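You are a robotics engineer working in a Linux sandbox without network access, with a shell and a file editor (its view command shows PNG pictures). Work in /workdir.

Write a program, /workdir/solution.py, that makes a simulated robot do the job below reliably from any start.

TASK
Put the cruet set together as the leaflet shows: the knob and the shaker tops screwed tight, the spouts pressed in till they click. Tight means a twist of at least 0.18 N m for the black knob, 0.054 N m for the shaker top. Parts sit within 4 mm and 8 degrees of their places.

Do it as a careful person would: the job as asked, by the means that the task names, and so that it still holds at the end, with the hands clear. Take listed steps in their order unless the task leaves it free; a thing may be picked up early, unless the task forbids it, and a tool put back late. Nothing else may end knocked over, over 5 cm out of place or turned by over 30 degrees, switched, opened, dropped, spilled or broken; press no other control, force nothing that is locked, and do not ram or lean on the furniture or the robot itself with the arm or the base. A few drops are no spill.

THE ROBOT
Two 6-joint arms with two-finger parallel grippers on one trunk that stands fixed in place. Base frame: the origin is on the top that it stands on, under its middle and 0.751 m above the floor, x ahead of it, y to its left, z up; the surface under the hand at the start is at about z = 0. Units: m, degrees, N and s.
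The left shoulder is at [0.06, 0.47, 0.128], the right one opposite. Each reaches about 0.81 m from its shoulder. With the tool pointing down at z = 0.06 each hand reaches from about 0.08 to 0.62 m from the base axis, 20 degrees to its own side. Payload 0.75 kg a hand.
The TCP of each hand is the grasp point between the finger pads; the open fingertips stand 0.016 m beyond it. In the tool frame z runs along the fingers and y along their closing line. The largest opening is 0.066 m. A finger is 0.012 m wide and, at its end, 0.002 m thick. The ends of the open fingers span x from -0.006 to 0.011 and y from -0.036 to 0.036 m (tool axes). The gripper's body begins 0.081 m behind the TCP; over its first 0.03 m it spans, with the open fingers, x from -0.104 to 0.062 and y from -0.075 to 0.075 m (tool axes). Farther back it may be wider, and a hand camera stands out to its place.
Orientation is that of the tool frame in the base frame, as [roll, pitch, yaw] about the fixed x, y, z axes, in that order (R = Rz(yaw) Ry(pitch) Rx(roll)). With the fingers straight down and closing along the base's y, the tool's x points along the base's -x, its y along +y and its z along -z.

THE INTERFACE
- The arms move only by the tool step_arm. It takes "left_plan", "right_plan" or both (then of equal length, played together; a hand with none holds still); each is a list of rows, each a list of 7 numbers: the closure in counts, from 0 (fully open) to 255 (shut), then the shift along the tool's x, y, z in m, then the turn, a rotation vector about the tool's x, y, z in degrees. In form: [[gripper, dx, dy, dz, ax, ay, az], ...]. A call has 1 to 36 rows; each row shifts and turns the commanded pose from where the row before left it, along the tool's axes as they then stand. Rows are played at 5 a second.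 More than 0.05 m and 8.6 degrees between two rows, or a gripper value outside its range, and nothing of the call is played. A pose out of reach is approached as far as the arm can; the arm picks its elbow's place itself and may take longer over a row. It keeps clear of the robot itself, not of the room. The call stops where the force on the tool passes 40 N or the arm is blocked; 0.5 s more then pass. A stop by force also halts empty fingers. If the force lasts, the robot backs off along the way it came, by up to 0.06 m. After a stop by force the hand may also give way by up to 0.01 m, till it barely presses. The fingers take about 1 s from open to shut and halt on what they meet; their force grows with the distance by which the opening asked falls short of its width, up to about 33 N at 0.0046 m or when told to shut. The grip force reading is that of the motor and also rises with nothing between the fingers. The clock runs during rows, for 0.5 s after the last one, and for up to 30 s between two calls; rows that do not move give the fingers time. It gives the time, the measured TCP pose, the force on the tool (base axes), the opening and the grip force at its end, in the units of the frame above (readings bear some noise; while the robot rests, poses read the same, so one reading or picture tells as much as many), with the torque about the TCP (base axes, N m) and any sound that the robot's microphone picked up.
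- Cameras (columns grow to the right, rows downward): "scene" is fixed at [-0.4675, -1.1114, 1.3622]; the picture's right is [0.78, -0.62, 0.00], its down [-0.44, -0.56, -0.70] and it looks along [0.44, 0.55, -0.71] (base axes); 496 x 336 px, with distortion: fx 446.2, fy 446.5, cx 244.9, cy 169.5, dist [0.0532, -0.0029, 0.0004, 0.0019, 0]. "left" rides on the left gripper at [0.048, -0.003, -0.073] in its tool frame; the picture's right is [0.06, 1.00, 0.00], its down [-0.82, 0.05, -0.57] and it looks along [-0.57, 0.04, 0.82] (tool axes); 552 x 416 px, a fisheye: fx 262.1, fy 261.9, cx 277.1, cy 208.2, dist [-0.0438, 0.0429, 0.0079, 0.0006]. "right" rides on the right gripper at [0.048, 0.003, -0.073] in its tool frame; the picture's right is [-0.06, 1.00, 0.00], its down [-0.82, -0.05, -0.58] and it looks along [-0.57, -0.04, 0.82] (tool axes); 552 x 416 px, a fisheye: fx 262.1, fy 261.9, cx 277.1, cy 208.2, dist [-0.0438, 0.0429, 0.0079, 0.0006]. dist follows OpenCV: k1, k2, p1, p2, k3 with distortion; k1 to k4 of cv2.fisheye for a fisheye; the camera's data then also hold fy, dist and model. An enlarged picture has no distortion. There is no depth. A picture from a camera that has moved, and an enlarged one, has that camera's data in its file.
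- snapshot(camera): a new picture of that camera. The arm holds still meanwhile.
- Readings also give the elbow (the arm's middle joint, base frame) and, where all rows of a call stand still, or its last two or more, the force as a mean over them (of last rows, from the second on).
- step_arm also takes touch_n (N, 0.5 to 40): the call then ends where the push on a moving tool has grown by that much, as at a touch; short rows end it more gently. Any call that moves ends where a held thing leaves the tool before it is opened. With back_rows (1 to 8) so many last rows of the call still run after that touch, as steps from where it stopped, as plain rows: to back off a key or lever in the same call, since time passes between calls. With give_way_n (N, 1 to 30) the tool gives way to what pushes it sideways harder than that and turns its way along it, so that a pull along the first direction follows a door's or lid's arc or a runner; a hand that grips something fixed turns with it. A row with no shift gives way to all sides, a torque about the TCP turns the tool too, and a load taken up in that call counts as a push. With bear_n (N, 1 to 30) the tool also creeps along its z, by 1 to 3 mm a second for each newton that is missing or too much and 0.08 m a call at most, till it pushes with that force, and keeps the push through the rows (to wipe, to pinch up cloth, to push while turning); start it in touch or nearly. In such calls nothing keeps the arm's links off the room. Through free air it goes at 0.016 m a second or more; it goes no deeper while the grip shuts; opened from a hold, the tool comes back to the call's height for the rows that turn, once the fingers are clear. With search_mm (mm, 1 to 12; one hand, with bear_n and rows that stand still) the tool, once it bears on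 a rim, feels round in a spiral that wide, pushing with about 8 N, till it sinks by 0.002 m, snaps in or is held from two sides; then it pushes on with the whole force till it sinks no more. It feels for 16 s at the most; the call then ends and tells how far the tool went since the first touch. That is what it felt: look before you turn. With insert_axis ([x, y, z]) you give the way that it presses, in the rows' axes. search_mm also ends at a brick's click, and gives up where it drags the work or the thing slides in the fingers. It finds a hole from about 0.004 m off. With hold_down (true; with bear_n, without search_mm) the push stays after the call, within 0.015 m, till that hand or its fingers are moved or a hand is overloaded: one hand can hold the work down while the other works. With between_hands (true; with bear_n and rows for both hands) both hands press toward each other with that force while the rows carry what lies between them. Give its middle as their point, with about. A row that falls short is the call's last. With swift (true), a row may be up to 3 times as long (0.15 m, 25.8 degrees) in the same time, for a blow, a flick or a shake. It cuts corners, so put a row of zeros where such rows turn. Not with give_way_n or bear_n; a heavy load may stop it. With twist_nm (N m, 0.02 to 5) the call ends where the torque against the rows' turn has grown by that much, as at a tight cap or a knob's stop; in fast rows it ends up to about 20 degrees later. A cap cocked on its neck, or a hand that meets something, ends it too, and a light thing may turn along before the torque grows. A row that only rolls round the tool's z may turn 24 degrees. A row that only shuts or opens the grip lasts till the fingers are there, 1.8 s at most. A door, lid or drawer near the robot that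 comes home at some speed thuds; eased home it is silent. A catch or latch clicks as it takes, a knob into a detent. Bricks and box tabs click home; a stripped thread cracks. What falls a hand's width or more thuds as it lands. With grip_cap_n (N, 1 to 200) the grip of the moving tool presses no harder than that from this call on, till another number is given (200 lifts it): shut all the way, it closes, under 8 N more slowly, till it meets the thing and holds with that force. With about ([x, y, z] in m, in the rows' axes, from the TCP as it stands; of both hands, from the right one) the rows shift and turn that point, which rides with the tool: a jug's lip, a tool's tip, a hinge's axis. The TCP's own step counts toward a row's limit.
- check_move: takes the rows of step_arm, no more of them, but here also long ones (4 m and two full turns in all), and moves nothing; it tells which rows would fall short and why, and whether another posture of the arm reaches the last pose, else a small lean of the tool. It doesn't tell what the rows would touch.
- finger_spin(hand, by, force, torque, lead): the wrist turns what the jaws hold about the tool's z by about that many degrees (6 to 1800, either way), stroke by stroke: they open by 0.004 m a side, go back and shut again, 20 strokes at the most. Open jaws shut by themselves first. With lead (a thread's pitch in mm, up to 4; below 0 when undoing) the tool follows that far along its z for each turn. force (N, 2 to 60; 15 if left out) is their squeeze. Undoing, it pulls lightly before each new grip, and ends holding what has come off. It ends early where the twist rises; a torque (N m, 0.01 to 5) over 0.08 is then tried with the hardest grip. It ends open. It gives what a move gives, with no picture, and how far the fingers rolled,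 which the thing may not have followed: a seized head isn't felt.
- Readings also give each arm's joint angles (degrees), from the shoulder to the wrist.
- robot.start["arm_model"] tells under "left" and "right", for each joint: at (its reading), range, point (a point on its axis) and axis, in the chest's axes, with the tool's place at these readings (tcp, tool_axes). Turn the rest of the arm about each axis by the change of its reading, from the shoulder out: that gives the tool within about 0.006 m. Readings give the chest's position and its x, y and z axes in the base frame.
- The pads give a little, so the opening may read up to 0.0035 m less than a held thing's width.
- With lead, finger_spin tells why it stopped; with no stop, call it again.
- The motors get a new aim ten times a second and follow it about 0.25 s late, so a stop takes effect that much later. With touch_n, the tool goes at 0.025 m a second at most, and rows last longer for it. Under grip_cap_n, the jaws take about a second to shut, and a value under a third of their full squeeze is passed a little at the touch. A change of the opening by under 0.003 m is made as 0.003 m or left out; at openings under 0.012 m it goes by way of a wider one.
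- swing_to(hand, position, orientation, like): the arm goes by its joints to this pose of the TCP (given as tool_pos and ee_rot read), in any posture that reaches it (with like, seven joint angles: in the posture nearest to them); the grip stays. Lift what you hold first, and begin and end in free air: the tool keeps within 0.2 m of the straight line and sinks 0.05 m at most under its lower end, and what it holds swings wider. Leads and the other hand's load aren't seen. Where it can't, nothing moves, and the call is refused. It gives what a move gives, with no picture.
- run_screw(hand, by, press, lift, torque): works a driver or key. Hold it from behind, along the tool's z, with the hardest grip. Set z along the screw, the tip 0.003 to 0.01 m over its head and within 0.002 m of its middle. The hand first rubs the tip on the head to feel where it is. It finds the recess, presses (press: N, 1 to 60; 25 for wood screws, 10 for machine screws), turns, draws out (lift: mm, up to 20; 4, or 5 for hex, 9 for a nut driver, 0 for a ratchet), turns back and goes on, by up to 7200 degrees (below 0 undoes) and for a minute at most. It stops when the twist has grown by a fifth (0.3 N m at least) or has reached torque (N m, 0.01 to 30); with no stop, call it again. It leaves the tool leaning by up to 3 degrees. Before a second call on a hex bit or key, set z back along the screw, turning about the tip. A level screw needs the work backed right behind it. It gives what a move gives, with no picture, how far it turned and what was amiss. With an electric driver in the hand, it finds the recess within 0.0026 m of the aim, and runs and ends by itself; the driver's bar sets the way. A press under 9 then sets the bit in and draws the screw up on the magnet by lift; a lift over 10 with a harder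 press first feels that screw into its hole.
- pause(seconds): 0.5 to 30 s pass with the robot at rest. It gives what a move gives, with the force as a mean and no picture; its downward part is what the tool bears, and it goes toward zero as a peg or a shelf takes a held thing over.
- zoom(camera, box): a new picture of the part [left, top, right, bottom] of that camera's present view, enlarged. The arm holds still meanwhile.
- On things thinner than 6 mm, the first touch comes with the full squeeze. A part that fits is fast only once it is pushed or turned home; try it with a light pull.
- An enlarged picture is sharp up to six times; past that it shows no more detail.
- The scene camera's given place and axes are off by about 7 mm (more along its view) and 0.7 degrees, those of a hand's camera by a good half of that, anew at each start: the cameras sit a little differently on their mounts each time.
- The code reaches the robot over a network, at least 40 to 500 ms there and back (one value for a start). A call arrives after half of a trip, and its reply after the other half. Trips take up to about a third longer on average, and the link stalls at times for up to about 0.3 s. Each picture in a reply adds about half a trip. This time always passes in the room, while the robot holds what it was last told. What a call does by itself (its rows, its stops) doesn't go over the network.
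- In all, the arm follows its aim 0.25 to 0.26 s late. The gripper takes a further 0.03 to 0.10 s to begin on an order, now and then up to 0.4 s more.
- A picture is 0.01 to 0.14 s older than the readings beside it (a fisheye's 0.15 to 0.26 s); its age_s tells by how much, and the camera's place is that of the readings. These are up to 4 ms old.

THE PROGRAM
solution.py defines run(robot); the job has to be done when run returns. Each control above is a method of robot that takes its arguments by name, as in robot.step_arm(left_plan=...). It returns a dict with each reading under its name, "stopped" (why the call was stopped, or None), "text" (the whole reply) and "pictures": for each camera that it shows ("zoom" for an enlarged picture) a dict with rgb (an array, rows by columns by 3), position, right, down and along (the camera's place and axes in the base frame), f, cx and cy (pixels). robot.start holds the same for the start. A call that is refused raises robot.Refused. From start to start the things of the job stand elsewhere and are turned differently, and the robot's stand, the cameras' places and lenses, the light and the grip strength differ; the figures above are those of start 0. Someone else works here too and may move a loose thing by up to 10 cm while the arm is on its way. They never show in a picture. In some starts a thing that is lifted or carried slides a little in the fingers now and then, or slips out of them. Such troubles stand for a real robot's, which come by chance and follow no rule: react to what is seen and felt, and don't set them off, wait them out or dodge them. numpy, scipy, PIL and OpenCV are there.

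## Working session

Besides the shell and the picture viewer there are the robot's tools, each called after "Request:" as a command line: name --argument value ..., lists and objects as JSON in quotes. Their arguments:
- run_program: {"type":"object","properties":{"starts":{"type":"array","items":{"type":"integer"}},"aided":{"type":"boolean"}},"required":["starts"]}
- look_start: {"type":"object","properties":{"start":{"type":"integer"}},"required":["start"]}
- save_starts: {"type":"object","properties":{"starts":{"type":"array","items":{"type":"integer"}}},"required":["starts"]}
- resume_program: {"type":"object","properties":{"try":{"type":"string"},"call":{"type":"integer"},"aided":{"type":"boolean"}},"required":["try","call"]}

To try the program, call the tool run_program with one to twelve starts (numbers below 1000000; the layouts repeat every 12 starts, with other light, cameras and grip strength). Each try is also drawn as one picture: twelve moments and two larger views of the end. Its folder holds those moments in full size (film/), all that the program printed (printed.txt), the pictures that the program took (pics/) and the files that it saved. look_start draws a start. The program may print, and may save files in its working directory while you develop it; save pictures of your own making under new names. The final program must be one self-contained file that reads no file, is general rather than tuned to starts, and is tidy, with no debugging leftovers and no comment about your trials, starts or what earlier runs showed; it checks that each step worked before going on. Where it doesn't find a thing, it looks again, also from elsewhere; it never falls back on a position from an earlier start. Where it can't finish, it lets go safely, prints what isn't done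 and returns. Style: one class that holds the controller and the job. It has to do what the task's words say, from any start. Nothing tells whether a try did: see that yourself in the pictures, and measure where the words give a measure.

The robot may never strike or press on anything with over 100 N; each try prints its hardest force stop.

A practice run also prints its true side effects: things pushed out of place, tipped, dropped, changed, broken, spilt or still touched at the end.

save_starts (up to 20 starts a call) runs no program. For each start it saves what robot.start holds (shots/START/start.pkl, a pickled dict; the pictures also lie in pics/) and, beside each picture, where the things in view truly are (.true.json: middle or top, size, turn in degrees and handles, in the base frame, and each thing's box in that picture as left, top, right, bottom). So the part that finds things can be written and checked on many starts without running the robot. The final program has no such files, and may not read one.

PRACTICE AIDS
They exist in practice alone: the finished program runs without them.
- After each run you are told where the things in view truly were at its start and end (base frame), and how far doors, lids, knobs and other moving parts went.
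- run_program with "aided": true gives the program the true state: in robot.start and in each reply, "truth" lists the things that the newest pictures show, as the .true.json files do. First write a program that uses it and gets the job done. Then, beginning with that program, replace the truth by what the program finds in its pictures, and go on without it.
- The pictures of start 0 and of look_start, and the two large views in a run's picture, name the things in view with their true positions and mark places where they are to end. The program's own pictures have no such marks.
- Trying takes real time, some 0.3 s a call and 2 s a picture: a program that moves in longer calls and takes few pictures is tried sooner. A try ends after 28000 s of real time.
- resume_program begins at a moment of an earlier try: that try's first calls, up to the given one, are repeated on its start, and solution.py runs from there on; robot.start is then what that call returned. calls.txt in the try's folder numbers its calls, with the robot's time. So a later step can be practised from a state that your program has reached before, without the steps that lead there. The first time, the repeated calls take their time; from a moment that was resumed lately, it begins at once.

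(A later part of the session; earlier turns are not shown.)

```bash
cd /workdir && cat src/c_calib.py src/c_vision.py
```

```text
    # ------------------------------------------------------------------ self-calibration

    def camera_pose(self, hand, reading):
        """Where a hand's camera truly is at a joint reading."""
        arm = self.arms[hand]
        position, frame = forward(hand, reading + arm.errors[:6])
        return (position + frame @ (arm.mount[0] + arm.errors[6:9]),
                frame @ arm.mount[1] @ turn(arm.errors[9:]))

    def pose_sensitivity(self, views):
        """Refresh the views' poses; return their derivative by both arms' error terms."""
        slope = np.zeros((len(views), 6, 24))
        for block, view in zip(slope, views):
            view.centre, view.frame = self.camera_pose(view.hand, view.reading)
            q = view.reading + self.arms[view.hand].errors[:6]
            own = block[:, :12] if view.hand == "left" else block[:, 12:]
            own[:, :6] = jacobian(view.hand, q, view.centre)
            own[:3, 6:9] = forward(view.hand, q)[1]
            own[3:, 9:] = view.frame
        return slope

    def correct_errors(self, step):
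        for hand, part in zip(HANDS, step.reshape(2, 12)):
            self.arms[hand].errors = self.arms[hand].errors + part

    @staticmethod
    def features(view):
        grey = cv2.cvtColor(view.rgb, cv2.COLOR_RGB2GRAY)
        grey = (np.sqrt(grey / 255.0) * 255).astype(np.uint8)
        sift = cv2.SIFT_create(1300, contrastThreshold=0.012, enable_precise_upscale=True)
        points, descriptors = sift.detectAndCompute(grey, None)
        pixels = np.array([point.pt for point in points])
        rays = bearings(view, pixels)
        keep = rays[:, 2] > 0.35
        descriptors = np.sqrt(descriptors / (descriptors.sum(1, keepdims=True) + 1e-9))
        return pixels[keep], rays[keep], descriptors[keep]

    def match_views(self, views):
        """Feature rays, the view of each, and the index pairs that look alike."""
        found = [self.features(view) for view in views]
        first = np.cumsum([0] + [len(entry[0]) for entry in found])
        pairs = []
        for i, j in itertools.combinations(range(len(views)), 2):
            if norm(views[i].centre - views[j].centre) < 0.025:
                continue
            likeness = found[i][2] @ found[j][2].T
            a, b = np.arange(len(likeness)), likeness.argmax(1)
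            best = likeness[a, b]
            keep = likeness.max(0)[b] == best
            likeness[a, b] = 0
            keep &= 1 - best < 0.68 * (1 - likeness.max(1))
            keep &= norm(found[i][0] - found[j][0][b]) > 8
            if keep.sum() >= 12:
                pairs.append(np.stack([first[i] + a[keep], first[j] + b[keep]], 1))
        owner = np.repeat(np.arange(len(views)), np.diff(first))
        return np.vstack([entry[1] for entry in found]), owner, np.vstack(pairs)

    def fit_epipolar(self, views, rays, owner, pairs, prior):
        """Estimate the error terms from ray pairs; return which pairs agree."""
        i, j = owner[pairs.T]
        for scale in (0.1, 0.06, 0.04, 0.025, 0.015, 0.008, 0.005, 0.003, 0.003, 0.002):
            slope = self.pose_sensitivity(views)
            world = apply(np.array([view.frame for view in views])[owner], rays)
            centres = np.array([view.centre for view in views])
            a, b, base = world[pairs[:, 0]], world[pairs[:, 1]], centres[j] - centres[i]
            across_a, across_b, normal = np.cross(base, a), np.cross(base, b), np.cross(a, b)
            size = np.sqrt(dot(across_a, across_a) + dot(across_b, across_b))
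            error = dot(across_a, b) / size
            rows = (np.einsum("nk,nkp->np", np.hstack([-normal, np.cross(across_b, a)]), slope[i])
                    + np.einsum("nk,nkp->np", np.hstack([normal, np.cross(b, across_a)]), slope[j]))
            rows /= size[:, None]
            weight = 1 / (1 + (error / scale) ** 2) ** 2 / (3 * scale) ** 2
            known = np.concatenate([self.arms[hand].errors for hand in HANDS])
            self.correct_errors(-np.linalg.solve(rows.T @ (rows * weight[:, None]) + np.diag(prior),
                                                 rows.T @ (weight * error) + prior * known))
        return abs(error) < 0.004

    def calibrate(self, views):
        """Bundle adjustment of joint offsets and camera mounts; returns the landmarks."""
        prior = np.tile(ERROR_SIZES, 2) ** -2
        rays, owner, pairs = self.match_views(views)
        pairs = pairs[self.fit_epipolar(views, rays, owner, pairs, prior)]
        links = coo_matrix((np.ones(len(pairs)), pairs.T), (len(rays), len(rays)))
        used = np.unique(pairs)
        track = np.unique(connected_components(links, directed=False)[1][used], return_inverse=True)[1]
        rays, owner, count, size = rays[used], owner[used], track.max() + 1, 6 * len(views)

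        def total(index, values, length):
            sums = np.zeros((length,) + values.shape[1:])
            np.add.at(sums, index, values)
            return sums

        wobble = np.zeros((len(views), 6))
        prior = np.r_[prior, np.tile(np.repeat([0.3 * MM, 0.05 * DEG], 3), len(views)) ** -2]
        points = None
        for round_, scale in enumerate((0.006, 0.004, 0.003, 0.002, 0.002, 0.002, 0.002, 0.002, 0)):
            slope = np.hstack([self.pose_sensitivity(views).reshape(size, 24), np.eye(size)])
            for view, shift in zip(views, wobble):
                view.centre, view.frame = view.centre + shift[:3], turn(shift[3:]) @ view.frame
            if not scale:
                break
            centres = np.array([view.centre for view in views])[owner]
            world = apply(np.array([view.frame for view in views])[owner], rays)
            across = np.swapaxes(frame_along(world)[..., :2], 1, 2)
            if points is None:
                square = np.swapaxes(across, 1, 2) @ across
                points = apply(np.linalg.inv(total(track, square, count) + 1e-9 * np.eye(3)),
                               total(track, apply(square, centres), count))
            offset = points[track] - centres
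            depth = np.maximum(dot(offset, world), 0.02)
            error = apply(across, offset) / depth[:, None]
            weight = (depth > 0.05) / (1 + dot(error, error) / scale ** 2) ** 2 / scale ** 2
            by_point = (across - error[..., None] * world[:, None]) / depth[:, None, None]
            by_view = np.concatenate([-by_point, by_point @ skew(offset)], 2)
            point_rows = np.swapaxes(by_point, 1, 2) * weight[:, None, None]
            view_rows = np.swapaxes(by_view, 1, 2) * weight[:, None, None]
            curvature = total(track, point_rows @ by_point, count) + np.eye(3)
            pull = total(track, apply(point_rows, error), count)
            if round_ >= 3:
                level = (norm(points[:, :2]) < 0.9) / (1 + (points[:, 2] / (2 * MM)) ** 2) ** 2 / MM ** 2
                curvature[:, 2, 2] += level
                pull[:, 2] += level * points[:, 2]
            spread = np.linalg.inv(curvature)
            mixed = total(track * len(views) + owner, view_rows @ by_point, count * len(views))
            mixed = mixed.reshape(count, size, 3)
            gain = mixed @ spread
            reduced = -np.tensordot(gain, mixed, ((0, 2), (0, 2)))
            for k, block in enumerate(total(owner, view_rows @ by_view, len(views))):
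                reduced[6 * k:6 * k + 6, 6 * k:6 * k + 6] += block
            force = total(owner, apply(view_rows, error), len(views)).ravel() - apply(gain, pull).sum(0)
            known = np.concatenate([self.arms[hand].errors for hand in HANDS] + [wobble.ravel()])
            information = slope.T @ reduced @ slope + np.diag(prior)
            step = -np.linalg.solve(information, slope.T @ force + prior * known)
            self.correct_errors(step[:24])
            wobble += step[24:].reshape(-1, 6)
            points = points - apply(spread, pull + (slope @ step) @ mixed)
        self.uncertainty = np.linalg.inv(information)[:24, :24]
        agreeing = total(track, norm(error) < 0.003, count)
        return points[(agreeing >= 3) & (np.trace(spread, axis1=1, axis2=2) < (5 * MM) ** 2)]

    # ------------------------------------------------------------------ fitting shapes to pictures

    @staticmethod
    def pixel_size(view, point):
        """Width of a pixel at a point, in metres."""
        across = frame_along(point - view.centre)[:, :2].T * MM
        return MM / norm(project(view, point + across) - project(view, point)).mean()

    @staticmethod
    def tones(rgb):
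        """Log brightness and two log colour ratios."""
        mix = np.array([[0.3, 0.5, 0.2], [1.0, -1.0, 0.0], [0.0, -1.0, 1.0]], np.float32)
        return np.log(rgb.astype(np.float32) + 10) @ mix.T

    @staticmethod
    def sample(image, pixels):
        pixels = np.clip(pixels, -5, 2000).astype(np.float32)
        return cv2.remap(image, pixels[..., 0], pixels[..., 1], cv2.INTER_LINEAR, borderMode=cv2.BORDER_REPLICATE)

    def view_balls(self, view):
        """Balls of both arms as they stood when a picture was taken."""
        found = []
        for hand, (reading, opening) in view.postures.items():
            position, frame, _, points = arm_frames(hand, reading + self.arms[hand].errors[:6])
            balls = hand_balls(opening)
            if hand == view.hand:
                balls = balls[:2 * len(FINGER_BALLS)]
            balls[:, :3] = position + balls[:, :3] @ frame.T
            links = np.vstack([np.linspace(points[1], points[2], 8), np.linspace(points[2], points[3], 8)[:-1]])
            found += [balls * [1, 1, 1, 1.15] + [0, 0, 0, MM], np.c_[links, np.full(len(links), 0.035)]]
        return np.vstack(found)

    def unblocked(self, view, points, solids):
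        """Which points lie inside a picture with nothing known in front of them."""
        pixels, offset = project(view, points), points - view.centre
        depth = norm(offset)
        rays = offset / depth[:, None]
        clear = ((pixels > 3) & (pixels < np.array(view.size) - 4)).all(1) & (rays @ view.frame[:, 2] > 0.42)
        if not clear.any():
            return clear
        balls = self.view_balls(view)
        towards = balls[:, :3] - view.centre
        along = rays @ towards.T
        covered = (dot(towards, towards) - along ** 2 < balls[:, 3] ** 2) & (along > 0) & (along < depth[:, None] + 2 * MM)
        clear &= ~covered.any(1)
        steps = np.r_[0.002, 0.005, np.arange(0.009, 0.05, 0.006), np.arange(0.054, 0.24, 0.012)]
        steps = np.minimum(steps, depth[clear, None] - 0.02)
        probes = points[clear, None] - steps[..., None] * rays[clear, None]
        clear[clear] = distance_to(solids, probes, 0).min(1) > -0.7 * MM
        return clear

    def patch(self, view, centre, radius, step):
        """The picture redrawn on a square that faces the camera, with the points of that square."""
        axes = frame_along(centre - view.centre)
        marks = np.arange(-int(radius / step), int(radius / step) + 1) * step
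        points = centre + marks[None, :, None] * axes[:, 0] + marks[:, None, None] * axes[:, 1]
        blur = 0.45 * step / self.pixel_size(view, centre)
        image = cv2.GaussianBlur(view.rgb, (0, 0), blur) if blur > 0.6 else view.rgb
        return self.tones(self.sample(image, project(view, points))), points, axes

    def search(self, shape, centre, views, frames, span, solids, count=3):
        """Best poses of a shape near a point, among given attitudes, by edge and tint votes."""
        step = shape.spacing / 2.2
        shifts = int(span / step / 2)
        marks = np.arange(-shifts, shifts + 1) * 2 * step
        moves = np.stack(np.meshgrid(marks, marks, marks, indexing="ij"), -1).reshape(-1, 3)
        moves = moves[norm(moves) <= span]
        slide = int(span / step) + 1
        total = np.zeros((len(frames), len(moves)), np.float32)
        for view in views:
            tones, square, axes = self.patch(view, centre, (shape.reach + span) * 1.15 + 4 * step, step)
            size, depth = len(square), norm(centre - view.centre)
            coarse = square[::4, ::4] + (view.centre - square[::4, ::4]) * (shape.reach * 0.6 / depth)
            clear = self.unblocked(view, coarse.reshape(-1, 3), solids).reshape(coarse.shape[:2])
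            if not clear.any():
                continue
            clear = np.kron(clear, np.ones((4, 4), np.float32))[2:, 2:]
            clear = np.pad(clear, (0, 2), "edge")[:size, :size]
            smooth = cv2.GaussianBlur(tones, (0, 0), 0.7) * np.float32([1, 1.6, 1.6])
            gx, gy = (cv2.Sobel(smooth, -1, *order, scale=0.125) for order in ((1, 0), (0, 1)))
            power = dot(gx, gx) + dot(gy, gy)
            scale = clear / (power + 0.35 * cv2.GaussianBlur(power, (0, 0), 2.0) + 0.02 ** 2)
            maps = np.dstack([(dot(gx, gx) - dot(gy, gy)) * scale, 2 * dot(gx, gy) * scale, -0.2 * clear])
            tints = np.dstack([self.tint_match(view, tones, tint) * clear for tint in shape.tints])

            def windows(image, points):
                local = (points + centre - view.centre) @ axes
                corner = np.rint(local[:, :2] / local[:, 2:] * depth / step).astype(int) + size // 2 - slide
                corner = np.clip(corner, 0, size - 2 * slide - 1)
                strips = np.lib.stride_tricks.sliding_window_view(image, (2 * slide + 1, 2 * slide + 1), (1, 2))
                return strips[:, corner[:, 1], corner[:, 0]].reshape(len(image), len(points), (2 * slide + 1) ** 2)

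            maps, tints = (np.ascontiguousarray(np.moveaxis(image, 2, 0), np.float32) for image in (maps, tints))
            eyes = (view.centre - centre) @ frames + shape.middle
            local = (moves + centre - view.centre) @ axes
            cell = np.clip(np.rint(local[:, :2] / local[:, 2:] * depth / step).astype(int) + slide, 0, 2 * slide)
            cell = cell[:, 1] * (2 * slide + 1) + cell[:, 0]
            trust = min(1.0, 1.1 * MM / self.pixel_size(view, centre))
            for k, (points, tangents, weights) in enumerate(zip(*outline(shape, eyes))):
                shown = weights > 0
                along = tangents[shown] @ frames[k].T @ axes
                angle = 2 * np.arctan2(along[:, 1], along[:, 0])
                mix = np.float32([-np.cos(angle), -np.sin(angle), np.ones_like(angle)] * weights[shown])
                votes = mix.ravel() @ windows(maps, (points[shown] - shape.middle) @ frames[k].T).reshape(mix.size, -1)
                skin = shape.skin
                area = skin[:, 6] * dot(unit(eyes[k] - skin[:, :3]), skin[:, 3:6]) / (shape.spacing * TINT_BAND)
                skin, area = skin[area > 0], area[area > 0]
                mix = np.float32(area * (skin[:, 7] == np.arange(len(tints))[:, None]))
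                votes += mix.ravel() @ windows(tints, (skin[:, :3] - shape.middle) @ frames[k].T).reshape(mix.size, -1)
                total[k] += trust * votes[cell]
        lowest = ((shape.edges[:, :3] - shape.middle) @ frames[:, 2].T).min(0)
        total[centre[2] + moves[:, 2] + lowest[:, None] < -2.5 * step] = -1e6
        poses = []
        for _ in range(count):
            k, m = np.unravel_index(total.argmax(), total.shape)
            poses.append((centre + moves[m] - frames[k] @ shape.middle, frames[k]))
            axis = 2 if shape.turned else 0
            alike = frames[:, :, axis] @ frames[k, :, axis] > np.cos(25 * DEG)
            total[np.ix_(alike, norm(moves - moves[m]) < 6 * MM)] = -1e6
        return poses

    def find_edges(self, view, image, points, tangents, window, grain):
        """For outline samples: the direction across, the offset to the best edge, and its strength."""
        across = unit(np.cross(tangents, points - view.centre))
        pixels = project(view, points)
        side, ahead = ((project(view, points + grain * way) - pixels) for way in (across, tangents))
        half = int(2.2 * window / grain) + 2
        marks = np.arange(-half, half + 1)
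        line = pixels[:, None] + marks[:, None] * side[:, None]
        tones = self.tones(sum(self.sample(image, line + k * ahead[:, None]).astype(np.float32) for k in (-2, -1, 0, 1, 2)) / 5)
        change = norm((tones[:, 2:] - tones[:, :-2]) * np.float32([1, 1.6, 1.6]))
        before, here, after = change[:, :-2], change[:, 1:-1], change[:, 2:]
        offsets = (marks[2:-2] + 0.5 * (after - before) / np.maximum(2 * here - before - after, 1e-6)) * grain
        strength = (here >= before) * (here > after) * here ** 2 / (here ** 2 + 0.06 ** 2 + 0.15 * change.max(1)[:, None] ** 2)
        best = np.arange(len(points)), (strength * np.exp(-0.5 * np.minimum((offsets / window) ** 2, 50))).argmax(1)
        return across, np.clip(offsets[best], -3 * window, 3 * window), np.minimum(1.15 * strength[best], 1)

    def refine(self, shape, position, frame, views, solids, window=2.5 * MM, prior=None):
        """Pull a pose onto the edges in the pictures.

        The prior is a 6 x 6 information matrix for shift and turn about the shape's middle.
        """
        prior = np.diag(np.repeat([15 * MM, 25 * DEG], 3) ** -2) if prior is None else prior
        middle, moved = position + frame @ shape.middle, np.zeros(6)
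        sights = []
        for view in views:
            pixel = self.pixel_size(view, middle)
            grain = max(0.7 * pixel, 0.25 * MM)
            sights.append(Record(view=view, grain=grain, clear=None, image=view.rgb if grain < 1.3 * pixel
                                 else cv2.GaussianBlur(view.rgb, (0, 0), 0.45 * grain / pixel)))
        for round_ in range(8):
            information, pull, tally = prior.copy(), -prior @ moved, []
            for sight in sights:
                view, reach = sight.view, max(window * 0.72 ** round_, 0.45 * MM, 1.1 * sight.grain)
                points, tangents, weights = (part[0] for part in outline(shape, ((view.centre - position) @ frame)[None]))
                points, tangents = position + points @ frame.T, tangents @ frame.T
                if round_ in (0, 4):
                    sight.clear = weights > 0
                    sight.clear[sight.clear] = self.unblocked(view, points[sight.clear], solids)
                shown = sight.clear & (weights > 0)
                if shown.sum() < 4:
                    tally.append((0, 0, 0))
                    continue
                across, offsets, strength = self.find_edges(view, sight.image, points[shown], tangents[shown], reach, sight.grain)
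                agree = weights[shown] * strength * np.exp(-0.25 * (offsets / reach) ** 2)
                rows = np.hstack([across, np.cross(points[shown] - middle, across)])
                weighted = rows.T * agree / (0.6 * MM + sight.grain) ** 2
                information += weighted @ rows
                pull += weighted @ offsets
                tally.append(((agree * np.exp(-0.25 * (offsets / reach) ** 2)).sum(), weights[shown].sum(), weights.sum()))
            step = np.linalg.solve(information, pull)
            moved += step
            middle, frame = middle + step[:3], turn(step[3:]) @ frame
            position = middle - frame @ shape.middle
        tally = np.array(tally, float).reshape(-1, 3)
        return Record(shape=shape, position=position, frame=frame, spread=np.linalg.inv(information), tally=tally,
                      support=tally[:, 0].sum() / (tally[:, 1].sum() + 3),
                      sightings=(tally[:, 1] / (tally[:, 2] + 1e-9)).sum())
```

```bash
cd /workdir && cat src/a_world.py src/a_x_shapes.py
```

```text
# A solid is one row: centre (3), frame (9), half sizes (3), radius at the bottom and the top.
def box(low, high):
    low, high = np.array(low) * MM, np.array(high) * MM
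    return np.r_[(low + high) / 2, np.eye(3).ravel(), (high - low) / 2, 0, 0]


def cone(bottom, top, radius, top_radius=None, at=(0, 0)):
    radii = [radius, radius if top_radius is None else top_radius]
    return np.r_[np.r_[at, (bottom + top) / 2] * MM, np.eye(3).ravel(),
                 np.r_[0, 0, (top - bottom) / 2, radii] * MM]


def rod_between(start, end, radius):
    return np.r_[(start + end) / 2, frame_along(end - start).ravel(),
                 0, 0, norm(end - start) / 2, radius, radius]


def placed_solids(solids, position, frame):
    moved = np.array(solids, float)
    moved[:, :3] = position + moved[:, :3] @ frame.T
    moved[:, 3:12] = (frame @ moved[:, 3:12].reshape(-1, 3, 3)).reshape(-1, 9)
    return moved


def solid_distance(solid, points):
    local = (points - solid[:3]) @ solid[3:12].reshape(3, 3)
    half, (bottom, top) = solid[12:15], solid[15:]
    along = abs(local[..., 2]) - half[2]
    if bottom or top:
        slope = (top - bottom) / (2 * half[2])
        radius = (top + bottom) / 2 + slope * np.clip(local[..., 2], -half[2], half[2])
        across = (norm(local[..., :2]) - radius) / np.hypot(1, slope)
    else:
        x, y = abs(local[..., 0]) - half[0], abs(local[..., 1]) - half[1]
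        across = np.where((x > 0) & (y > 0), np.hypot(x, y), np.maximum(x, y))
    return np.where((across > 0) & (along > 0), np.hypot(across, along), np.maximum(across, along))


def distance_to(solids, points, limit):
    """Signed distance from each point to the nearest solid, exact up to the limit."""
    flat = points.reshape(-1, 3)
    nearest = np.full(len(flat), float(limit))
    if len(solids) and len(flat):
        extent = solids[:, 12:15] + solids[:, 15:].max(1)[:, None] * [1, 1, 0]
        extent = apply(abs(solids[:, 3:12]).reshape(-1, 3, 3), extent) + limit
        low, high = solids[:, :3] - extent, solids[:, :3] + extent
        x, y, z = np.ascontiguousarray(flat.T)
        for k in np.flatnonzero(((low < flat.max(0)) & (high > flat.min(0))).all(1)):
            near = np.flatnonzero((z < high[k, 2]) & (y > low[k, 1]) & (y < high[k, 1])
                                  & (x > low[k, 0]) & (x < high[k, 0]))
            if len(near):
                nearest[near] = np.minimum(nearest[near], solid_distance(solids[k], flat[near]))
    return nearest.reshape(points.shape[:-1])


def finger_balls():
    """Balls (x, y, z, radius) that fill one finger, y counted from its tip's inner face."""
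    balls = []
    for z in (14.5, 11, 7, 2, -4, -11, -20, -31, -44, -58):
        inner = 0.095 * (16 - z)
        radius = (np.interp(z, [-45, -33, 6, 16], [27, 24, 5.5, 2.5]) - inner) / 2
        low = np.interp(z, [-45, -35, 0, 16], [-23, -19, -6, -1.5]) + radius
        high = np.interp(z, [-45, -35, 0, 16], [31, 23, 12, 8.5]) - radius
        balls += [(x, inner + radius, z, radius) for x in np.linspace(low, high, 3)]
    return np.array(balls) * MM


FINGER_BALLS = finger_balls()
BODY_BALLS = np.array(
    [(x, y, -85, 15) for x in (-7, 7) for y in range(-62, 63, 31)]
    + [(x, y, z, 8) for x in (-14, 14) for y in (-69, 69) for z in (-78, -92)]
    + [(32, 0, -82, 10), (52, 0, -80, 12), (-26, 0, -102, 14), (-45, 0, -114, 15), (-8, 0, -114, 28),
       (0, 0, -150, 34), (0, 0, -198, 40)]
    + [(x, y, z, 18) for x, z in ((-72, -118), (-92, -108)) for y in (-9, 9)]) * MM
HAND_SOLIDS = np.array([box((-23, -60, -72), (31, 60, 16)), box((-22, -76, -100), (64, 76, -70)),
                        box((-106, -24, -136), (22, 24, -92)), cone(-235, -130, 36)])
ROBOT_SOLIDS = np.array(
    [box((-2000, -2000, -200), (2000, 2000, 0)), cone(0, 95, 52),
     rod_between(np.array([0, 0, 0.07]), np.array([-0.17, 0, 0.64]), 0.025)]
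    + [solid for y in (-470, 470) for solid in (cone(0, 12, 108, at=(60, y)), cone(0, 160, 68, at=(60, y)))])
# What the arms keep out of until the table has been looked at.
UNSEEN = np.array([box((60, -560, 0), (560, 560, 125)), box((170, -80, 0), (400, 80, 185)),
                   box((520, -300, 0), (800, 140, 130)), box((590, -300, 0), (800, 140, 275))])


def hand_balls(opening):
    finger = FINGER_BALLS + [0, opening / 2, 0, 0]
    return np.vstack([finger, finger * [1, -1, 1, 1], BODY_BALLS])


def ring(radius, height, spacing, at=(0, 0)):
    """Points, tangents and outward directions round a level circle (mm)."""
    count = max(int(2 * np.pi * radius / spacing), 10)
    outward = heading(np.arange(count) * 2 * np.pi / count)
    return np.r_[at, height] + radius * outward, np.cross(UP, outward), outward


def edge_rows(points, tangents, face, other_face, crease, concave=False):
    """Edge samples: point, tangent, both faces' normals, weight as a crease, and concavity."""
    columns = [np.broadcast_to(part, points.shape) for part in (points * MM, tangents, face, other_face)]
    return np.hstack(columns + [np.tile([crease, concave], (len(points), 1))])


def box_edges(low, high, spacing, inward=False):
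    """The upright and top edges of a box (mm), or the rim of a recess."""
    corners = np.array([low[:2], (high[0], low[1]), high[:2], (low[0], high[1])], float)
    rows = []
    for start, end in zip(corners, np.roll(corners, -1, 0)):
        count = max(int(norm(end - start) / spacing), 1)
        line = start + (np.arange(count)[:, None] + 0.5) / count * (end - start)
        tangent = unit(np.r_[end - start, 0])
        side = np.cross(tangent, UP) * (-1 if inward else 1)
        rows.append(edge_rows(np.c_[line, np.full(count, high[2])], tangent, side, UP, 0.7))
        rows.append(edge_rows(np.c_[line, np.full(count, low[2])], tangent, side, UP, 0.7, True))
    return np.vstack(rows)


def hole_edges(radius, height, spacing, at):
    points, tangents, outward = ring(radius, height, spacing, at)
    return edge_rows(points, tangents, -outward, UP, 0.7)


def turned_surface(profile, spacing, colours=()):
    """Edge, limb and skin samples of a profile (radius, height) turned about z."""
    profile = np.array(profile, float)
    sides = np.diff(profile, axis=0)
    normals = unit(sides[:, ::-1] * [1, -1])
    edges, limbs, skin = [], [np.zeros((0, 4))], []
    for (radius, height), before, after in zip(profile[1:], normals, normals[1:]):
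        points, tangents, outward = ring(radius, height, spacing)
        faces = [normal[0] * outward + normal[1] * UP for normal in (before, after)]
        concave = before[0] * after[1] < before[1] * after[0]
        edges.append(edge_rows(points, tangents, *faces, 0.7 * (before @ after < 0.6), concave))
    for start, side, normal in zip(profile, sides, normals):
        count = int(norm(side) / spacing + 0.5)
        if normal[0] > 0.05 and count:
            along = start + (np.arange(count)[:, None] + 0.5) / count * side
            limbs.append(np.c_[along * MM, np.tile(normal, (count, 1))])
        count = int(norm(side) / (2 * spacing)) + 1
        for radius, height in start + (np.arange(count)[:, None] + 0.5) / count * side:
            if normal[0] > -0.5 and colours:
                points, _, outward = ring(radius, height, 2 * spacing)
                area = 2 * np.pi * radius * norm(side) / count / len(points) * MM ** 2
                tint = int(len(colours) > 1 and height > colours[1])
                skin.append(np.c_[points * MM, normal[0] * outward + normal[1] * UP,
                                  np.tile([area, tint], (len(points), 1))])
    return np.vstack(edges), np.vstack(limbs), np.vstack(skin or [np.zeros((0, 8))])


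def finish_shape(shape):
    """Add what follows from a shape's solids: its middle, reach and a filling of balls."""
    shape.solids = np.array(shape.solids)
    extent = shape.solids[:, 12:15] + shape.solids[:, 15:].max(1)[:, None] * [1, 1, 0]
    low, high = (shape.solids[:, :3] - extent).min(0), (shape.solids[:, :3] + extent).max(0)
    shape.middle, shape.height = (low + high) / 2, high[2]
    shape.reach = norm(shape.edges[:, :3] - shape.middle).max()
    balls = []
    for solid in shape.solids:
        centre, half, radius = solid[:3], solid[12:15], solid[15:].max()
        if radius:
            size = min(radius * 0.5, half[2])
            for height in np.linspace(size - half[2], half[2] - size, int(half[2] / max(size, 0.006) * 1.2) + 1):
                girth = np.interp(height, [-half[2], half[2]], solid[15:])
                around = heading(np.arange(8) * np.pi / 4) * (girth - size) if radius > 0.005 else np.zeros((1, 3))
                balls += [np.r_[centre + point + height * UP, size if radius > 0.005 else radius] for point in around]
        else:
            size = half.min()
            grid = [np.linspace(size - h, h - size, int((h - size) / 0.011) + 1) for h in half]
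            balls += [np.r_[centre + point, size] for point in itertools.product(*grid)]
    shape.balls = np.array(balls)
    return shape


def turned_shape(name, colours, profile, solids, spacing, mass, **traits):
    """A turned part; colours is one tint, or (lower tint, height, upper tint)."""
    edges, limbs, skin = turned_surface(profile, spacing, colours)
    return finish_shape(Record(name=name, tints=colours[::2], edges=edges, limbs=limbs, skin=skin, turned=True,
                               profile=np.array(profile) * MM, solids=[cone(*row) for row in solids],
                               spacing=spacing * MM, mass=mass, **traits))


def flat_shape(name, tint, edges, solids, spacing, mass, skin, post=None):
    """A part with straight edges, and perhaps a turned post on its z axis."""
    limbs = np.zeros((0, 4))
    if post:
        rings, limbs, _ = turned_surface(post, 2.5)
        edges = edges + [rings]
    skin = np.array([(x * MM, y * MM, z * MM, 0, 0, 1, (3 * spacing * MM) ** 2, 0) for x, y, z in skin])
    return finish_shape(Record(name=name, tints=(tint,), edges=np.vstack(edges), limbs=limbs, skin=skin,
                               turned=False, solids=solids, spacing=spacing * MM, mass=mass))


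def bottle_shape(name, tint):
    return turned_shape(name, (tint,), [(0, 0), (20, 0), (22, 2), (22, 76), (21, 79), (12.5, 96), (12.5, 107),
                                        (11.5, 108), (8.75, 108), (8.75, 100)],
                        [(0, 77, 22), (77, 96, 22, 12.5), (96, 108, 12.5)], 3.5, 0.1)


def caster_shape(name, tint):
    return turned_shape(name, (tint,), [(0, 0), (16.5, 0), (18, 1.5), (18, 58), (17, 60.5), (13.2, 62), (13.2, 71), (0, 71)],
                        [(0, 61, 18), (61, 71, 13.2)], 3.0, 0.06)


def tube_shape(name, tint, radius, height, spacing):
    return turned_shape(name, (tint,), [(4.6, 3), (4.6, 0), (radius, 0), (radius, height), (4.6, height), (4.6, height - 3)],
                        [(0, height, radius)], spacing, 0.02)


# The stand and the rack have their origin under the rod, x toward the back and y to the left.
TRAY_FLOOR = 0.012
RACK_PLATE = 0.034
RACK_HOLES = {"oil": (22, 70, 23), "vinegar": (22, -70, 23), "salt": (-50, 78, 19), "pepper": (-50, 26, 19),
              "sugar": (-50, -26, 19), "pot": (-50, -78, 19)}
SHAPES = {shape.name: shape for shape in (
    flat_shape("stand", "wood",
               [box_edges((-87, -120, 0), (63, 120, 20), 6), box_edges((-80, -113, 12), (56, 113, 20), 6, True)],
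               [box((-87, -120, 0), (63, 120, 12)), box((-87, -120, 12), (-80, 120, 20)), box((56, -120, 12), (63, 120, 20)),
                box((-87, -120, 12), (63, -113, 20)), box((-87, 113, 12), (63, 120, 20)), cone(12, 182, 4)], 6, 0.35,
               itertools.product(range(-66, 50, 18), range(-99, 100, 18), [12]),
               post=[(4, 12), (4, 165), (3.7, 167), (3.7, 180), (2.8, 182), (0, 182)]),
    flat_shape("rack", "steel",
               [box_edges((-79, -112, 31), (55, 112, 34), 5)]
               + [hole_edges(radius, 34, 4, (x, y)) for x, y, radius in RACK_HOLES.values()],
               [box((-79, -112, 31), (55, 112, 34)), cone(34, 52, 12.5)]
               + [cone(0, 31, 4, at=(x, y)) for x in (-73, 49) for y in (-106, 106)], 5, 0.2,
               itertools.product((-74, -20, -8), range(-100, 101, 20), [34]),
               post=[(20, 34), (12.5, 34), (12.5, 52), (4.7, 52), (4.7, 48)]),
    tube_shape("stem", "wood", 11, 95, 3.0),
    tube_shape("collar", "white", 16, 10, 2.2),
    turned_shape("knob", ("black",), [(4, 4), (4, 0), (12, 0), (12, 10), (15, 11.5), (17, 15), (17, 28), (15.5, 32), (12, 34), (0, 34)],
                 [(0, 11, 12), (11, 30, 17), (30, 34, 17, 13)], 2.5, 0.03),
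    bottle_shape("oil", "green"),
    bottle_shape("vinegar", "red"),
    turned_shape("spout", ("cork", 12, "metal"),
                 [(0, 0), (6.5, 0), (8.3, 2), (8.3, 12), (12.5, 12), (12.5, 23.5), (12, 24), (4, 24), (2.5, 48), (0, 48)],
                 [(0, 12, 8.3), (12, 24, 12.5), (24, 48, 4, 2.5)], 2.0, 0.015),
    caster_shape("salt", "white"),
    caster_shape("pepper", "black"),
    caster_shape("sugar", "teal"),
    turned_shape("top", ("metal",), [(14, 4), (14, 0), (16, 0), (16, 12), (14, 16), (8, 18), (0, 18.5)],
                 [(0, 13, 16), (13, 18, 16, 11)], 2.2, 0.015),
    turned_shape("pot", ("yellow",), [(0, 0), (17, 0), (18, 1), (18, 46), (15, 46), (15, 36)], [(0, 46, 18)], 2.8, 0.04),
    turned_shape("liner", ("blue",), [(0, 0), (13, 0), (14, 1), (14, 54), (11, 54), (11, 44)], [(0, 54, 14)], 2.8, 0.02),
    turned_shape("lid", ("yellow",), [(4.3, 4), (4.3, 0), (8.5, 0), (10, 1.5), (10, 6), (16, 6), (16, 14.5), (14.5, 16),
                                      (4.3, 16), (4.3, 12)], [(0, 6, 10), (6, 16, 16)], 2.2, 0.01),
    turned_shape("dipper", ("scarlet",), [(0, 0), (3, 3), (3, 30), (7.5, 30), (7.5, 41), (5, 44), (0, 44)],
                 [(0, 30, 3), (30, 44, 7.5)], 1.8, 0.005),
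)}


def outline(shape, eyes):
    """Edge samples of a shape as seen from eyes in its own frame: points, tangents, weights."""
    edges, eyes = shape.edges, eyes[:, None]
    sight = eyes - edges[:, :3]
    front, other = dot(sight, edges[:, 6:9]) > 0, dot(sight, edges[:, 9:12]) > 0
    weights = np.where(front & other, edges[:, 12], (front != other) * (1 - edges[:, 13]))
    points = [np.broadcast_to(edges[:, :3], sight.shape)]
    tangents, weights = [np.broadcast_to(edges[:, 3:6], sight.shape)], [weights]
    radius, height, outward, upward = shape.limbs.T
    cos = (radius - upward / outward * (eyes[..., 2] - height)) / (norm(eyes[..., :2]) + 1e-9)
    for sign in (-1, 1):
        radial = heading(np.arctan2(eyes[..., 1], eyes[..., 0]) + sign * np.arccos(np.clip(cos, -1, 1)))
        points.append(radial * radius[:, None] + height[:, None] * UP)
        tangents.append(outward[:, None] * UP - upward[:, None] * radial)
        weights.append((abs(cos) < 1) * np.sqrt(1 - dot(unit(eyes - points[-1]), tangents[-1]) ** 2))
    points, tangents, weights = (np.concatenate(part, 1) for part in (points, tangents, weights))
    shown = np.nonzero(weights)
    steps = np.geomspace(2.5 * MM, 1.6 * shape.reach, 9)[:, None]
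    probes = points[shown][:, None] + steps * unit(eyes[shown[0], 0] - points[shown])[:, None]
    weights[shown] *= distance_to(shape.solids, probes, 0).min(1) > -0.9 * MM
    return points, tangents, weights


def attitudes(tilts, step):
    """Frames whose z has one of the given tilts from upright, all round in even steps (degrees)."""
    axes = []
    for tilt in np.array(tilts) * DEG:
        count = max(int(360 * np.sin(tilt) / step + 0.5), 1)
        axes += list(heading(np.arange(count) * 2 * np.pi / count) * np.sin(tilt) + np.cos(tilt) * UP)
    return frame_along(np.array(axes))


TINT_BAND = 6 * MM
```

```bash
cd /workdir && cat dev.py mk.sh x1.py lib.py t_fit.py t_cal.py
```

```text
# ---- development harness (not part of the final program)
import os, pickle, json, time, traceback, copy
np.set_printoptions(precision=2, suppress=True, linewidth=190)
cv2.setNumThreads(1)
class Dev(CruetAssembler):
    def __init__(self, robot):
        self.ncall = 0; self.servo = []; self.truth = {}; self.out = open('out.txt', 'w')
        self.note_truth(robot.start)
        if os.path.exists('/workdir/resume.txt'):
            state = pickle.load(open(open('/workdir/resume.txt').read().strip(), 'rb'))
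            self.__dict__.update(state); self.robot = robot; self.resumed = True
            self.rebind()
        else:
            self.resumed = False
            super().__init__(robot)
    def rebind(self):
        for t in self.things.values(): t.shape = SHAPES[t.shape.name]
    def note_truth(self, reply):
        for t in reply.get('truth') or []:
            L = self.truth.setdefault(t['name'], [])
            L[:] = [u for u in L if t['name'] in ('shaker top', 'pouring spout') and norm(np.array(u['centre']) - t['centre']) > .015] + [t]
    def say(self, *a):
        print('[%d %.0fs cpu%.0f]' % (self.ncall, self.reply['time_s'], time.process_time()), *a, file=self.out, flush=True)
    def call(self, name, **k):
        self.ncall += 1
        r = super().call(name, **k); self.note_truth(r)
        return r
    def follow(self, hand, path, free=True):
        arm = self.arms[hand]; q0 = self.joints(hand); anchored = arm.anchored
        super().follow(hand, path, free)
        self.servo.append((hand, q0, path[-1], self.joints(hand), arm.reading.copy(), arm.command.copy(), arm.direction.copy(), anchored and free, arm.held.thing.name if arm.held else None))
    def checkpoint(self, tag):
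        state = {k: v for k, v in self.__dict__.items() if k not in ('robot', 'out', 'resumed')}
        pickle.dump(state, open('ck_%04d_%s.pkl' % (self.ncall, tag), 'wb'))
#!/bin/bash
# mk.sh [experiment.py] [checkpoint]
cd /workdir; cat src/[a-y]*.py dev.py $1 > solution.py
if [ -n "$2" ]; then realpath $2 > resume.txt; else rm -f resume.txt; fi
python3 -m py_compile solution.py
def run(robot):
    d = Dev(robot)
    d.marks = d.survey()
    d.say({h:(np.degrees(a.errors[:6]),a.errors[6:9]*1e3) for h,a in d.arms.items()})
    d.checkpoint('survey')
# offline loader: builds the solution's namespace from src/
import os,glob
os.environ['OPENBLAS_NUM_THREADS']='1'
for _f in sorted(glob.glob('/workdir/src/*.py')): pass
exec(compile(''.join(open(f).read() for f in sorted(glob.glob('/workdir/src/[a-y]*.py'))),'/workdir/v/built.py','exec'))
open('/workdir/v/built.py','w').write(''.join(open(f).read() for f in sorted(glob.glob('/workdir/src/[a-y]*.py'))))
import pickle,sys,time,json
np.set_printoptions(precision=2,suppress=True,linewidth=190); cv2.setNumThreads(1)
def fake(start):
    return CruetAssembler(Record(start=pickle.load(open(f'/workdir/shots/{start}/start.pkl','rb'))))
def hcat(ims):
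    h=max(i.shape[0] for i in ims); return np.hstack([np.pad(i,((0,h-i.shape[0]),(0,2),(0,0))) for i in ims])
def vcat(ims):
    w=max(i.shape[1] for i in ims); return np.vstack([np.pad(i,((0,2),(0,w-i.shape[1]),(0,0))) for i in ims])
def grid(ims,n): return vcat([hcat(ims[i:i+n]) for i in range(0,len(ims),n)])
def bright(rgb): return (255*(rgb[:,:,::-1]/255.)**.7).astype(np.uint8).copy()
def ck(path):
    j=CruetAssembler.__new__(CruetAssembler); j.__dict__.update(pickle.load(open(path,'rb')))
    for t in j.things.values(): t.shape=SHAPES[t.shape.name]
    return j
def survey_ck(s): return ck(glob.glob(f'/workdir/runs/013_start{s}/ck_*survey.pkl')[0])
_ck=ck
def ck(path):
    j=_ck(path)
    for v in j.views: v.size=v.rgb.shape[1::-1]
    return j
NAMES={'cruet stand':'stand','holed rack':'rack','wooden stem':'stem','white collar':'collar','oil bottle':'oil','vinegar bottle':'vinegar','salt caster':'salt','pepper caster':'pepper','sugar caster':'sugar','mustard pot':'pot','blue liner':'liner','mustard lid':'lid','mustard dipper':'dipper','black knob':'knob','pouring spout':'spout','shaker top':'top'}
def draw(j,view,fit,size=220,solids=None,zoom=1.35,rad=None):
    sh=fit.shape; c=fit.position+fit.frame@sh.middle; ax=frame_along(c-view.centre); rad=rad or sh.reach*zoom
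    m=np.linspace(-rad,rad,size); P=c+m[None,:,None]*ax[:,0]*-1+m[:,None,None]*ax[:,1]*-1
    im=bright(j.sample(view.rgb,project(view,P)))
    p,t,w=(a[0] for a in outline(sh,((view.centre-fit.position)@fit.frame)[None])); p=fit.position+p[w>0]@fit.frame.T
    ok=j.unblocked(view,p,ROBOT_SOLIDS if solids is None else solids)
    l=(p-view.centre)@ax; uv=-l[:,:2]/l[:,2:]*norm(c-view.centre)/rad*(size-1)/2+(size-1)/2
    for q,o in zip(uv,ok): cv2.circle(im,tuple(np.round(q*16).astype(int).tolist()),12,(255,0,255) if o else (128,64,0),-1,cv2.LINE_AA,4)
    return im
def label(im,t): cv2.putText(im,t,(2,11),0,.38,(0,255,255),1); return im
from lib import *
CruetAssembler.tint_match=lambda s,v,t,k: t[...,0]*0
def bestviews(j,c,n=5):
    sc=[]
    for v in j.views:
        P=c+np.array([[0,0,0],[1,0,0],[-1,0,0],[0,1,0],[0,-1,0],[0,0,1]])*.015
        sc.append(j.unblocked(v,P,ROBOT_SOLIDS).mean()**2/norm(c-v.centre))
    return [j.views[i] for i in np.argsort(sc)[::-1][:n]]
if __name__=='__main__':
  out={}
  for s in map(int,sys.argv[1:]):
    j=survey_ck(s); ims=[]; out[s]=[]
    for n,L in j.truth.items():
      for t in L:
        sh=SHAPES[NAMES[n]]; c=np.array(t['centre']); V=bestviews(j,c); t0=time.process_time()
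        if not sh.turned:
            F=turn_about(2,(t['yaw']+90)*DEG); P=[(c-F@sh.middle,F)]
        else: P=j.search(sh,c,V,attitudes([0] if t['tilt']==0 else [t['tilt'],180-t['tilt']],12),.004,ROBOT_SOLIDS)
        t1=time.process_time()
        f=max((j.refine(sh,p,F,V,ROBOT_SOLIDS) for p,F in P),key=lambda f:f.support)
        if len(sys.argv)<3: print('%-8s sup %.2f seen %.1f'%(sh.name,f.support,f.sightings),(f.position+f.frame@sh.middle-c)*1e3,'tilt %.1f (%d)'%(angle_between(f.frame[:,2],UP)/DEG,t['tilt']),np.sqrt(np.diag(f.spread))[:3]*1e3,'t %.2f %.2f'%(t1-t0,time.process_time()-t1))
        ims+=[label(draw(j,v,f,200),sh.name) for v in V[:3]]
        out[s].append((sh.name,f.position,f.frame,f.support,t))
    cv2.imwrite('v/m.png',grid(ims,9))
  pickle.dump(out,open('v/fits.pkl','wb'))
import pickle,sys,time,os
os.environ['OPENBLAS_NUM_THREADS']='1'
exec(open('src/a_head.py').read()+'\nclass J:\n'+open('src/c_calib.py').read())
import cal1
np.set_printoptions(precision=2,suppress=True,linewidth=170); cv2.setNumThreads(1)
V,mount=cal1.load(sys.argv[1])
def mk(idx):
    j=J(); j.arms={h:Record(errors=np.zeros(12),mount=mount[h]) for h in HANDS}
    vs=[]
    for i in idx:
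        v=V[i];p=v['p']; w=Record(hand=v['h'],reading=v['q'],rgb=p['rgb'],dist=np.r_[p['dist'][::-1],1],focal=np.array([p['f'],p['fy']]),middle=np.array([p['cx'],p['cy']]))
        w.centre,w.frame=j.camera_pose(w.hand,w.reading); vs.append(w)
    t=time.process_time(); pts=j.calibrate(vs); print('t %.1f'%(time.process_time()-t),len(pts))
    return j,pts
def show(j):
    for h in HANDS: y=j.arms[h].errors; print('   ',np.degrees(y[:6]),y[6:9]*1e3,np.degrees(y[9:]))
j0,pts=mk(range(len(V))); show(j0); np.save('v/pts.npy',pts)
print(np.histogram(pts[:,2]*1e3,np.arange(-6,16))[0])
pickle.dump((np.r_[j0.arms['left'].errors,j0.arms['right'].errors],mount,None),open(f'runs/{sys.argv[1]}/cal2.pkl','wb'))
rng=np.random.default_rng(0)
for k in range(5):
    j,_=mk(list(rng.choice(24,9,replace=False))+list(24+rng.choice(24,9,replace=False)))
    for n,h in enumerate(HANDS):
        for p in ((.28,0,.1),(.3,.28*SIDE[h],.02)):
            q,_=inverse(h,np.array(p),tool_frame(-SIDE[h]*.8,.3)); Jq=jacobian(h,q,np.array(p))[:3]; s=slice(12*n,12*n+6)
            print('  ',(forward(h,q+j.arms[h].errors[:6])[0]-forward(h,q+j0.arms[h].errors[:6])[0])*1e3,'sd',np.sqrt(np.diag(Jq@j.uncertainty[s,s]@Jq.T))*1e3,end=';')
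        print(' mount',(j.arms[h].errors-j0.arms[h].errors)[6:9]*1e3)
```

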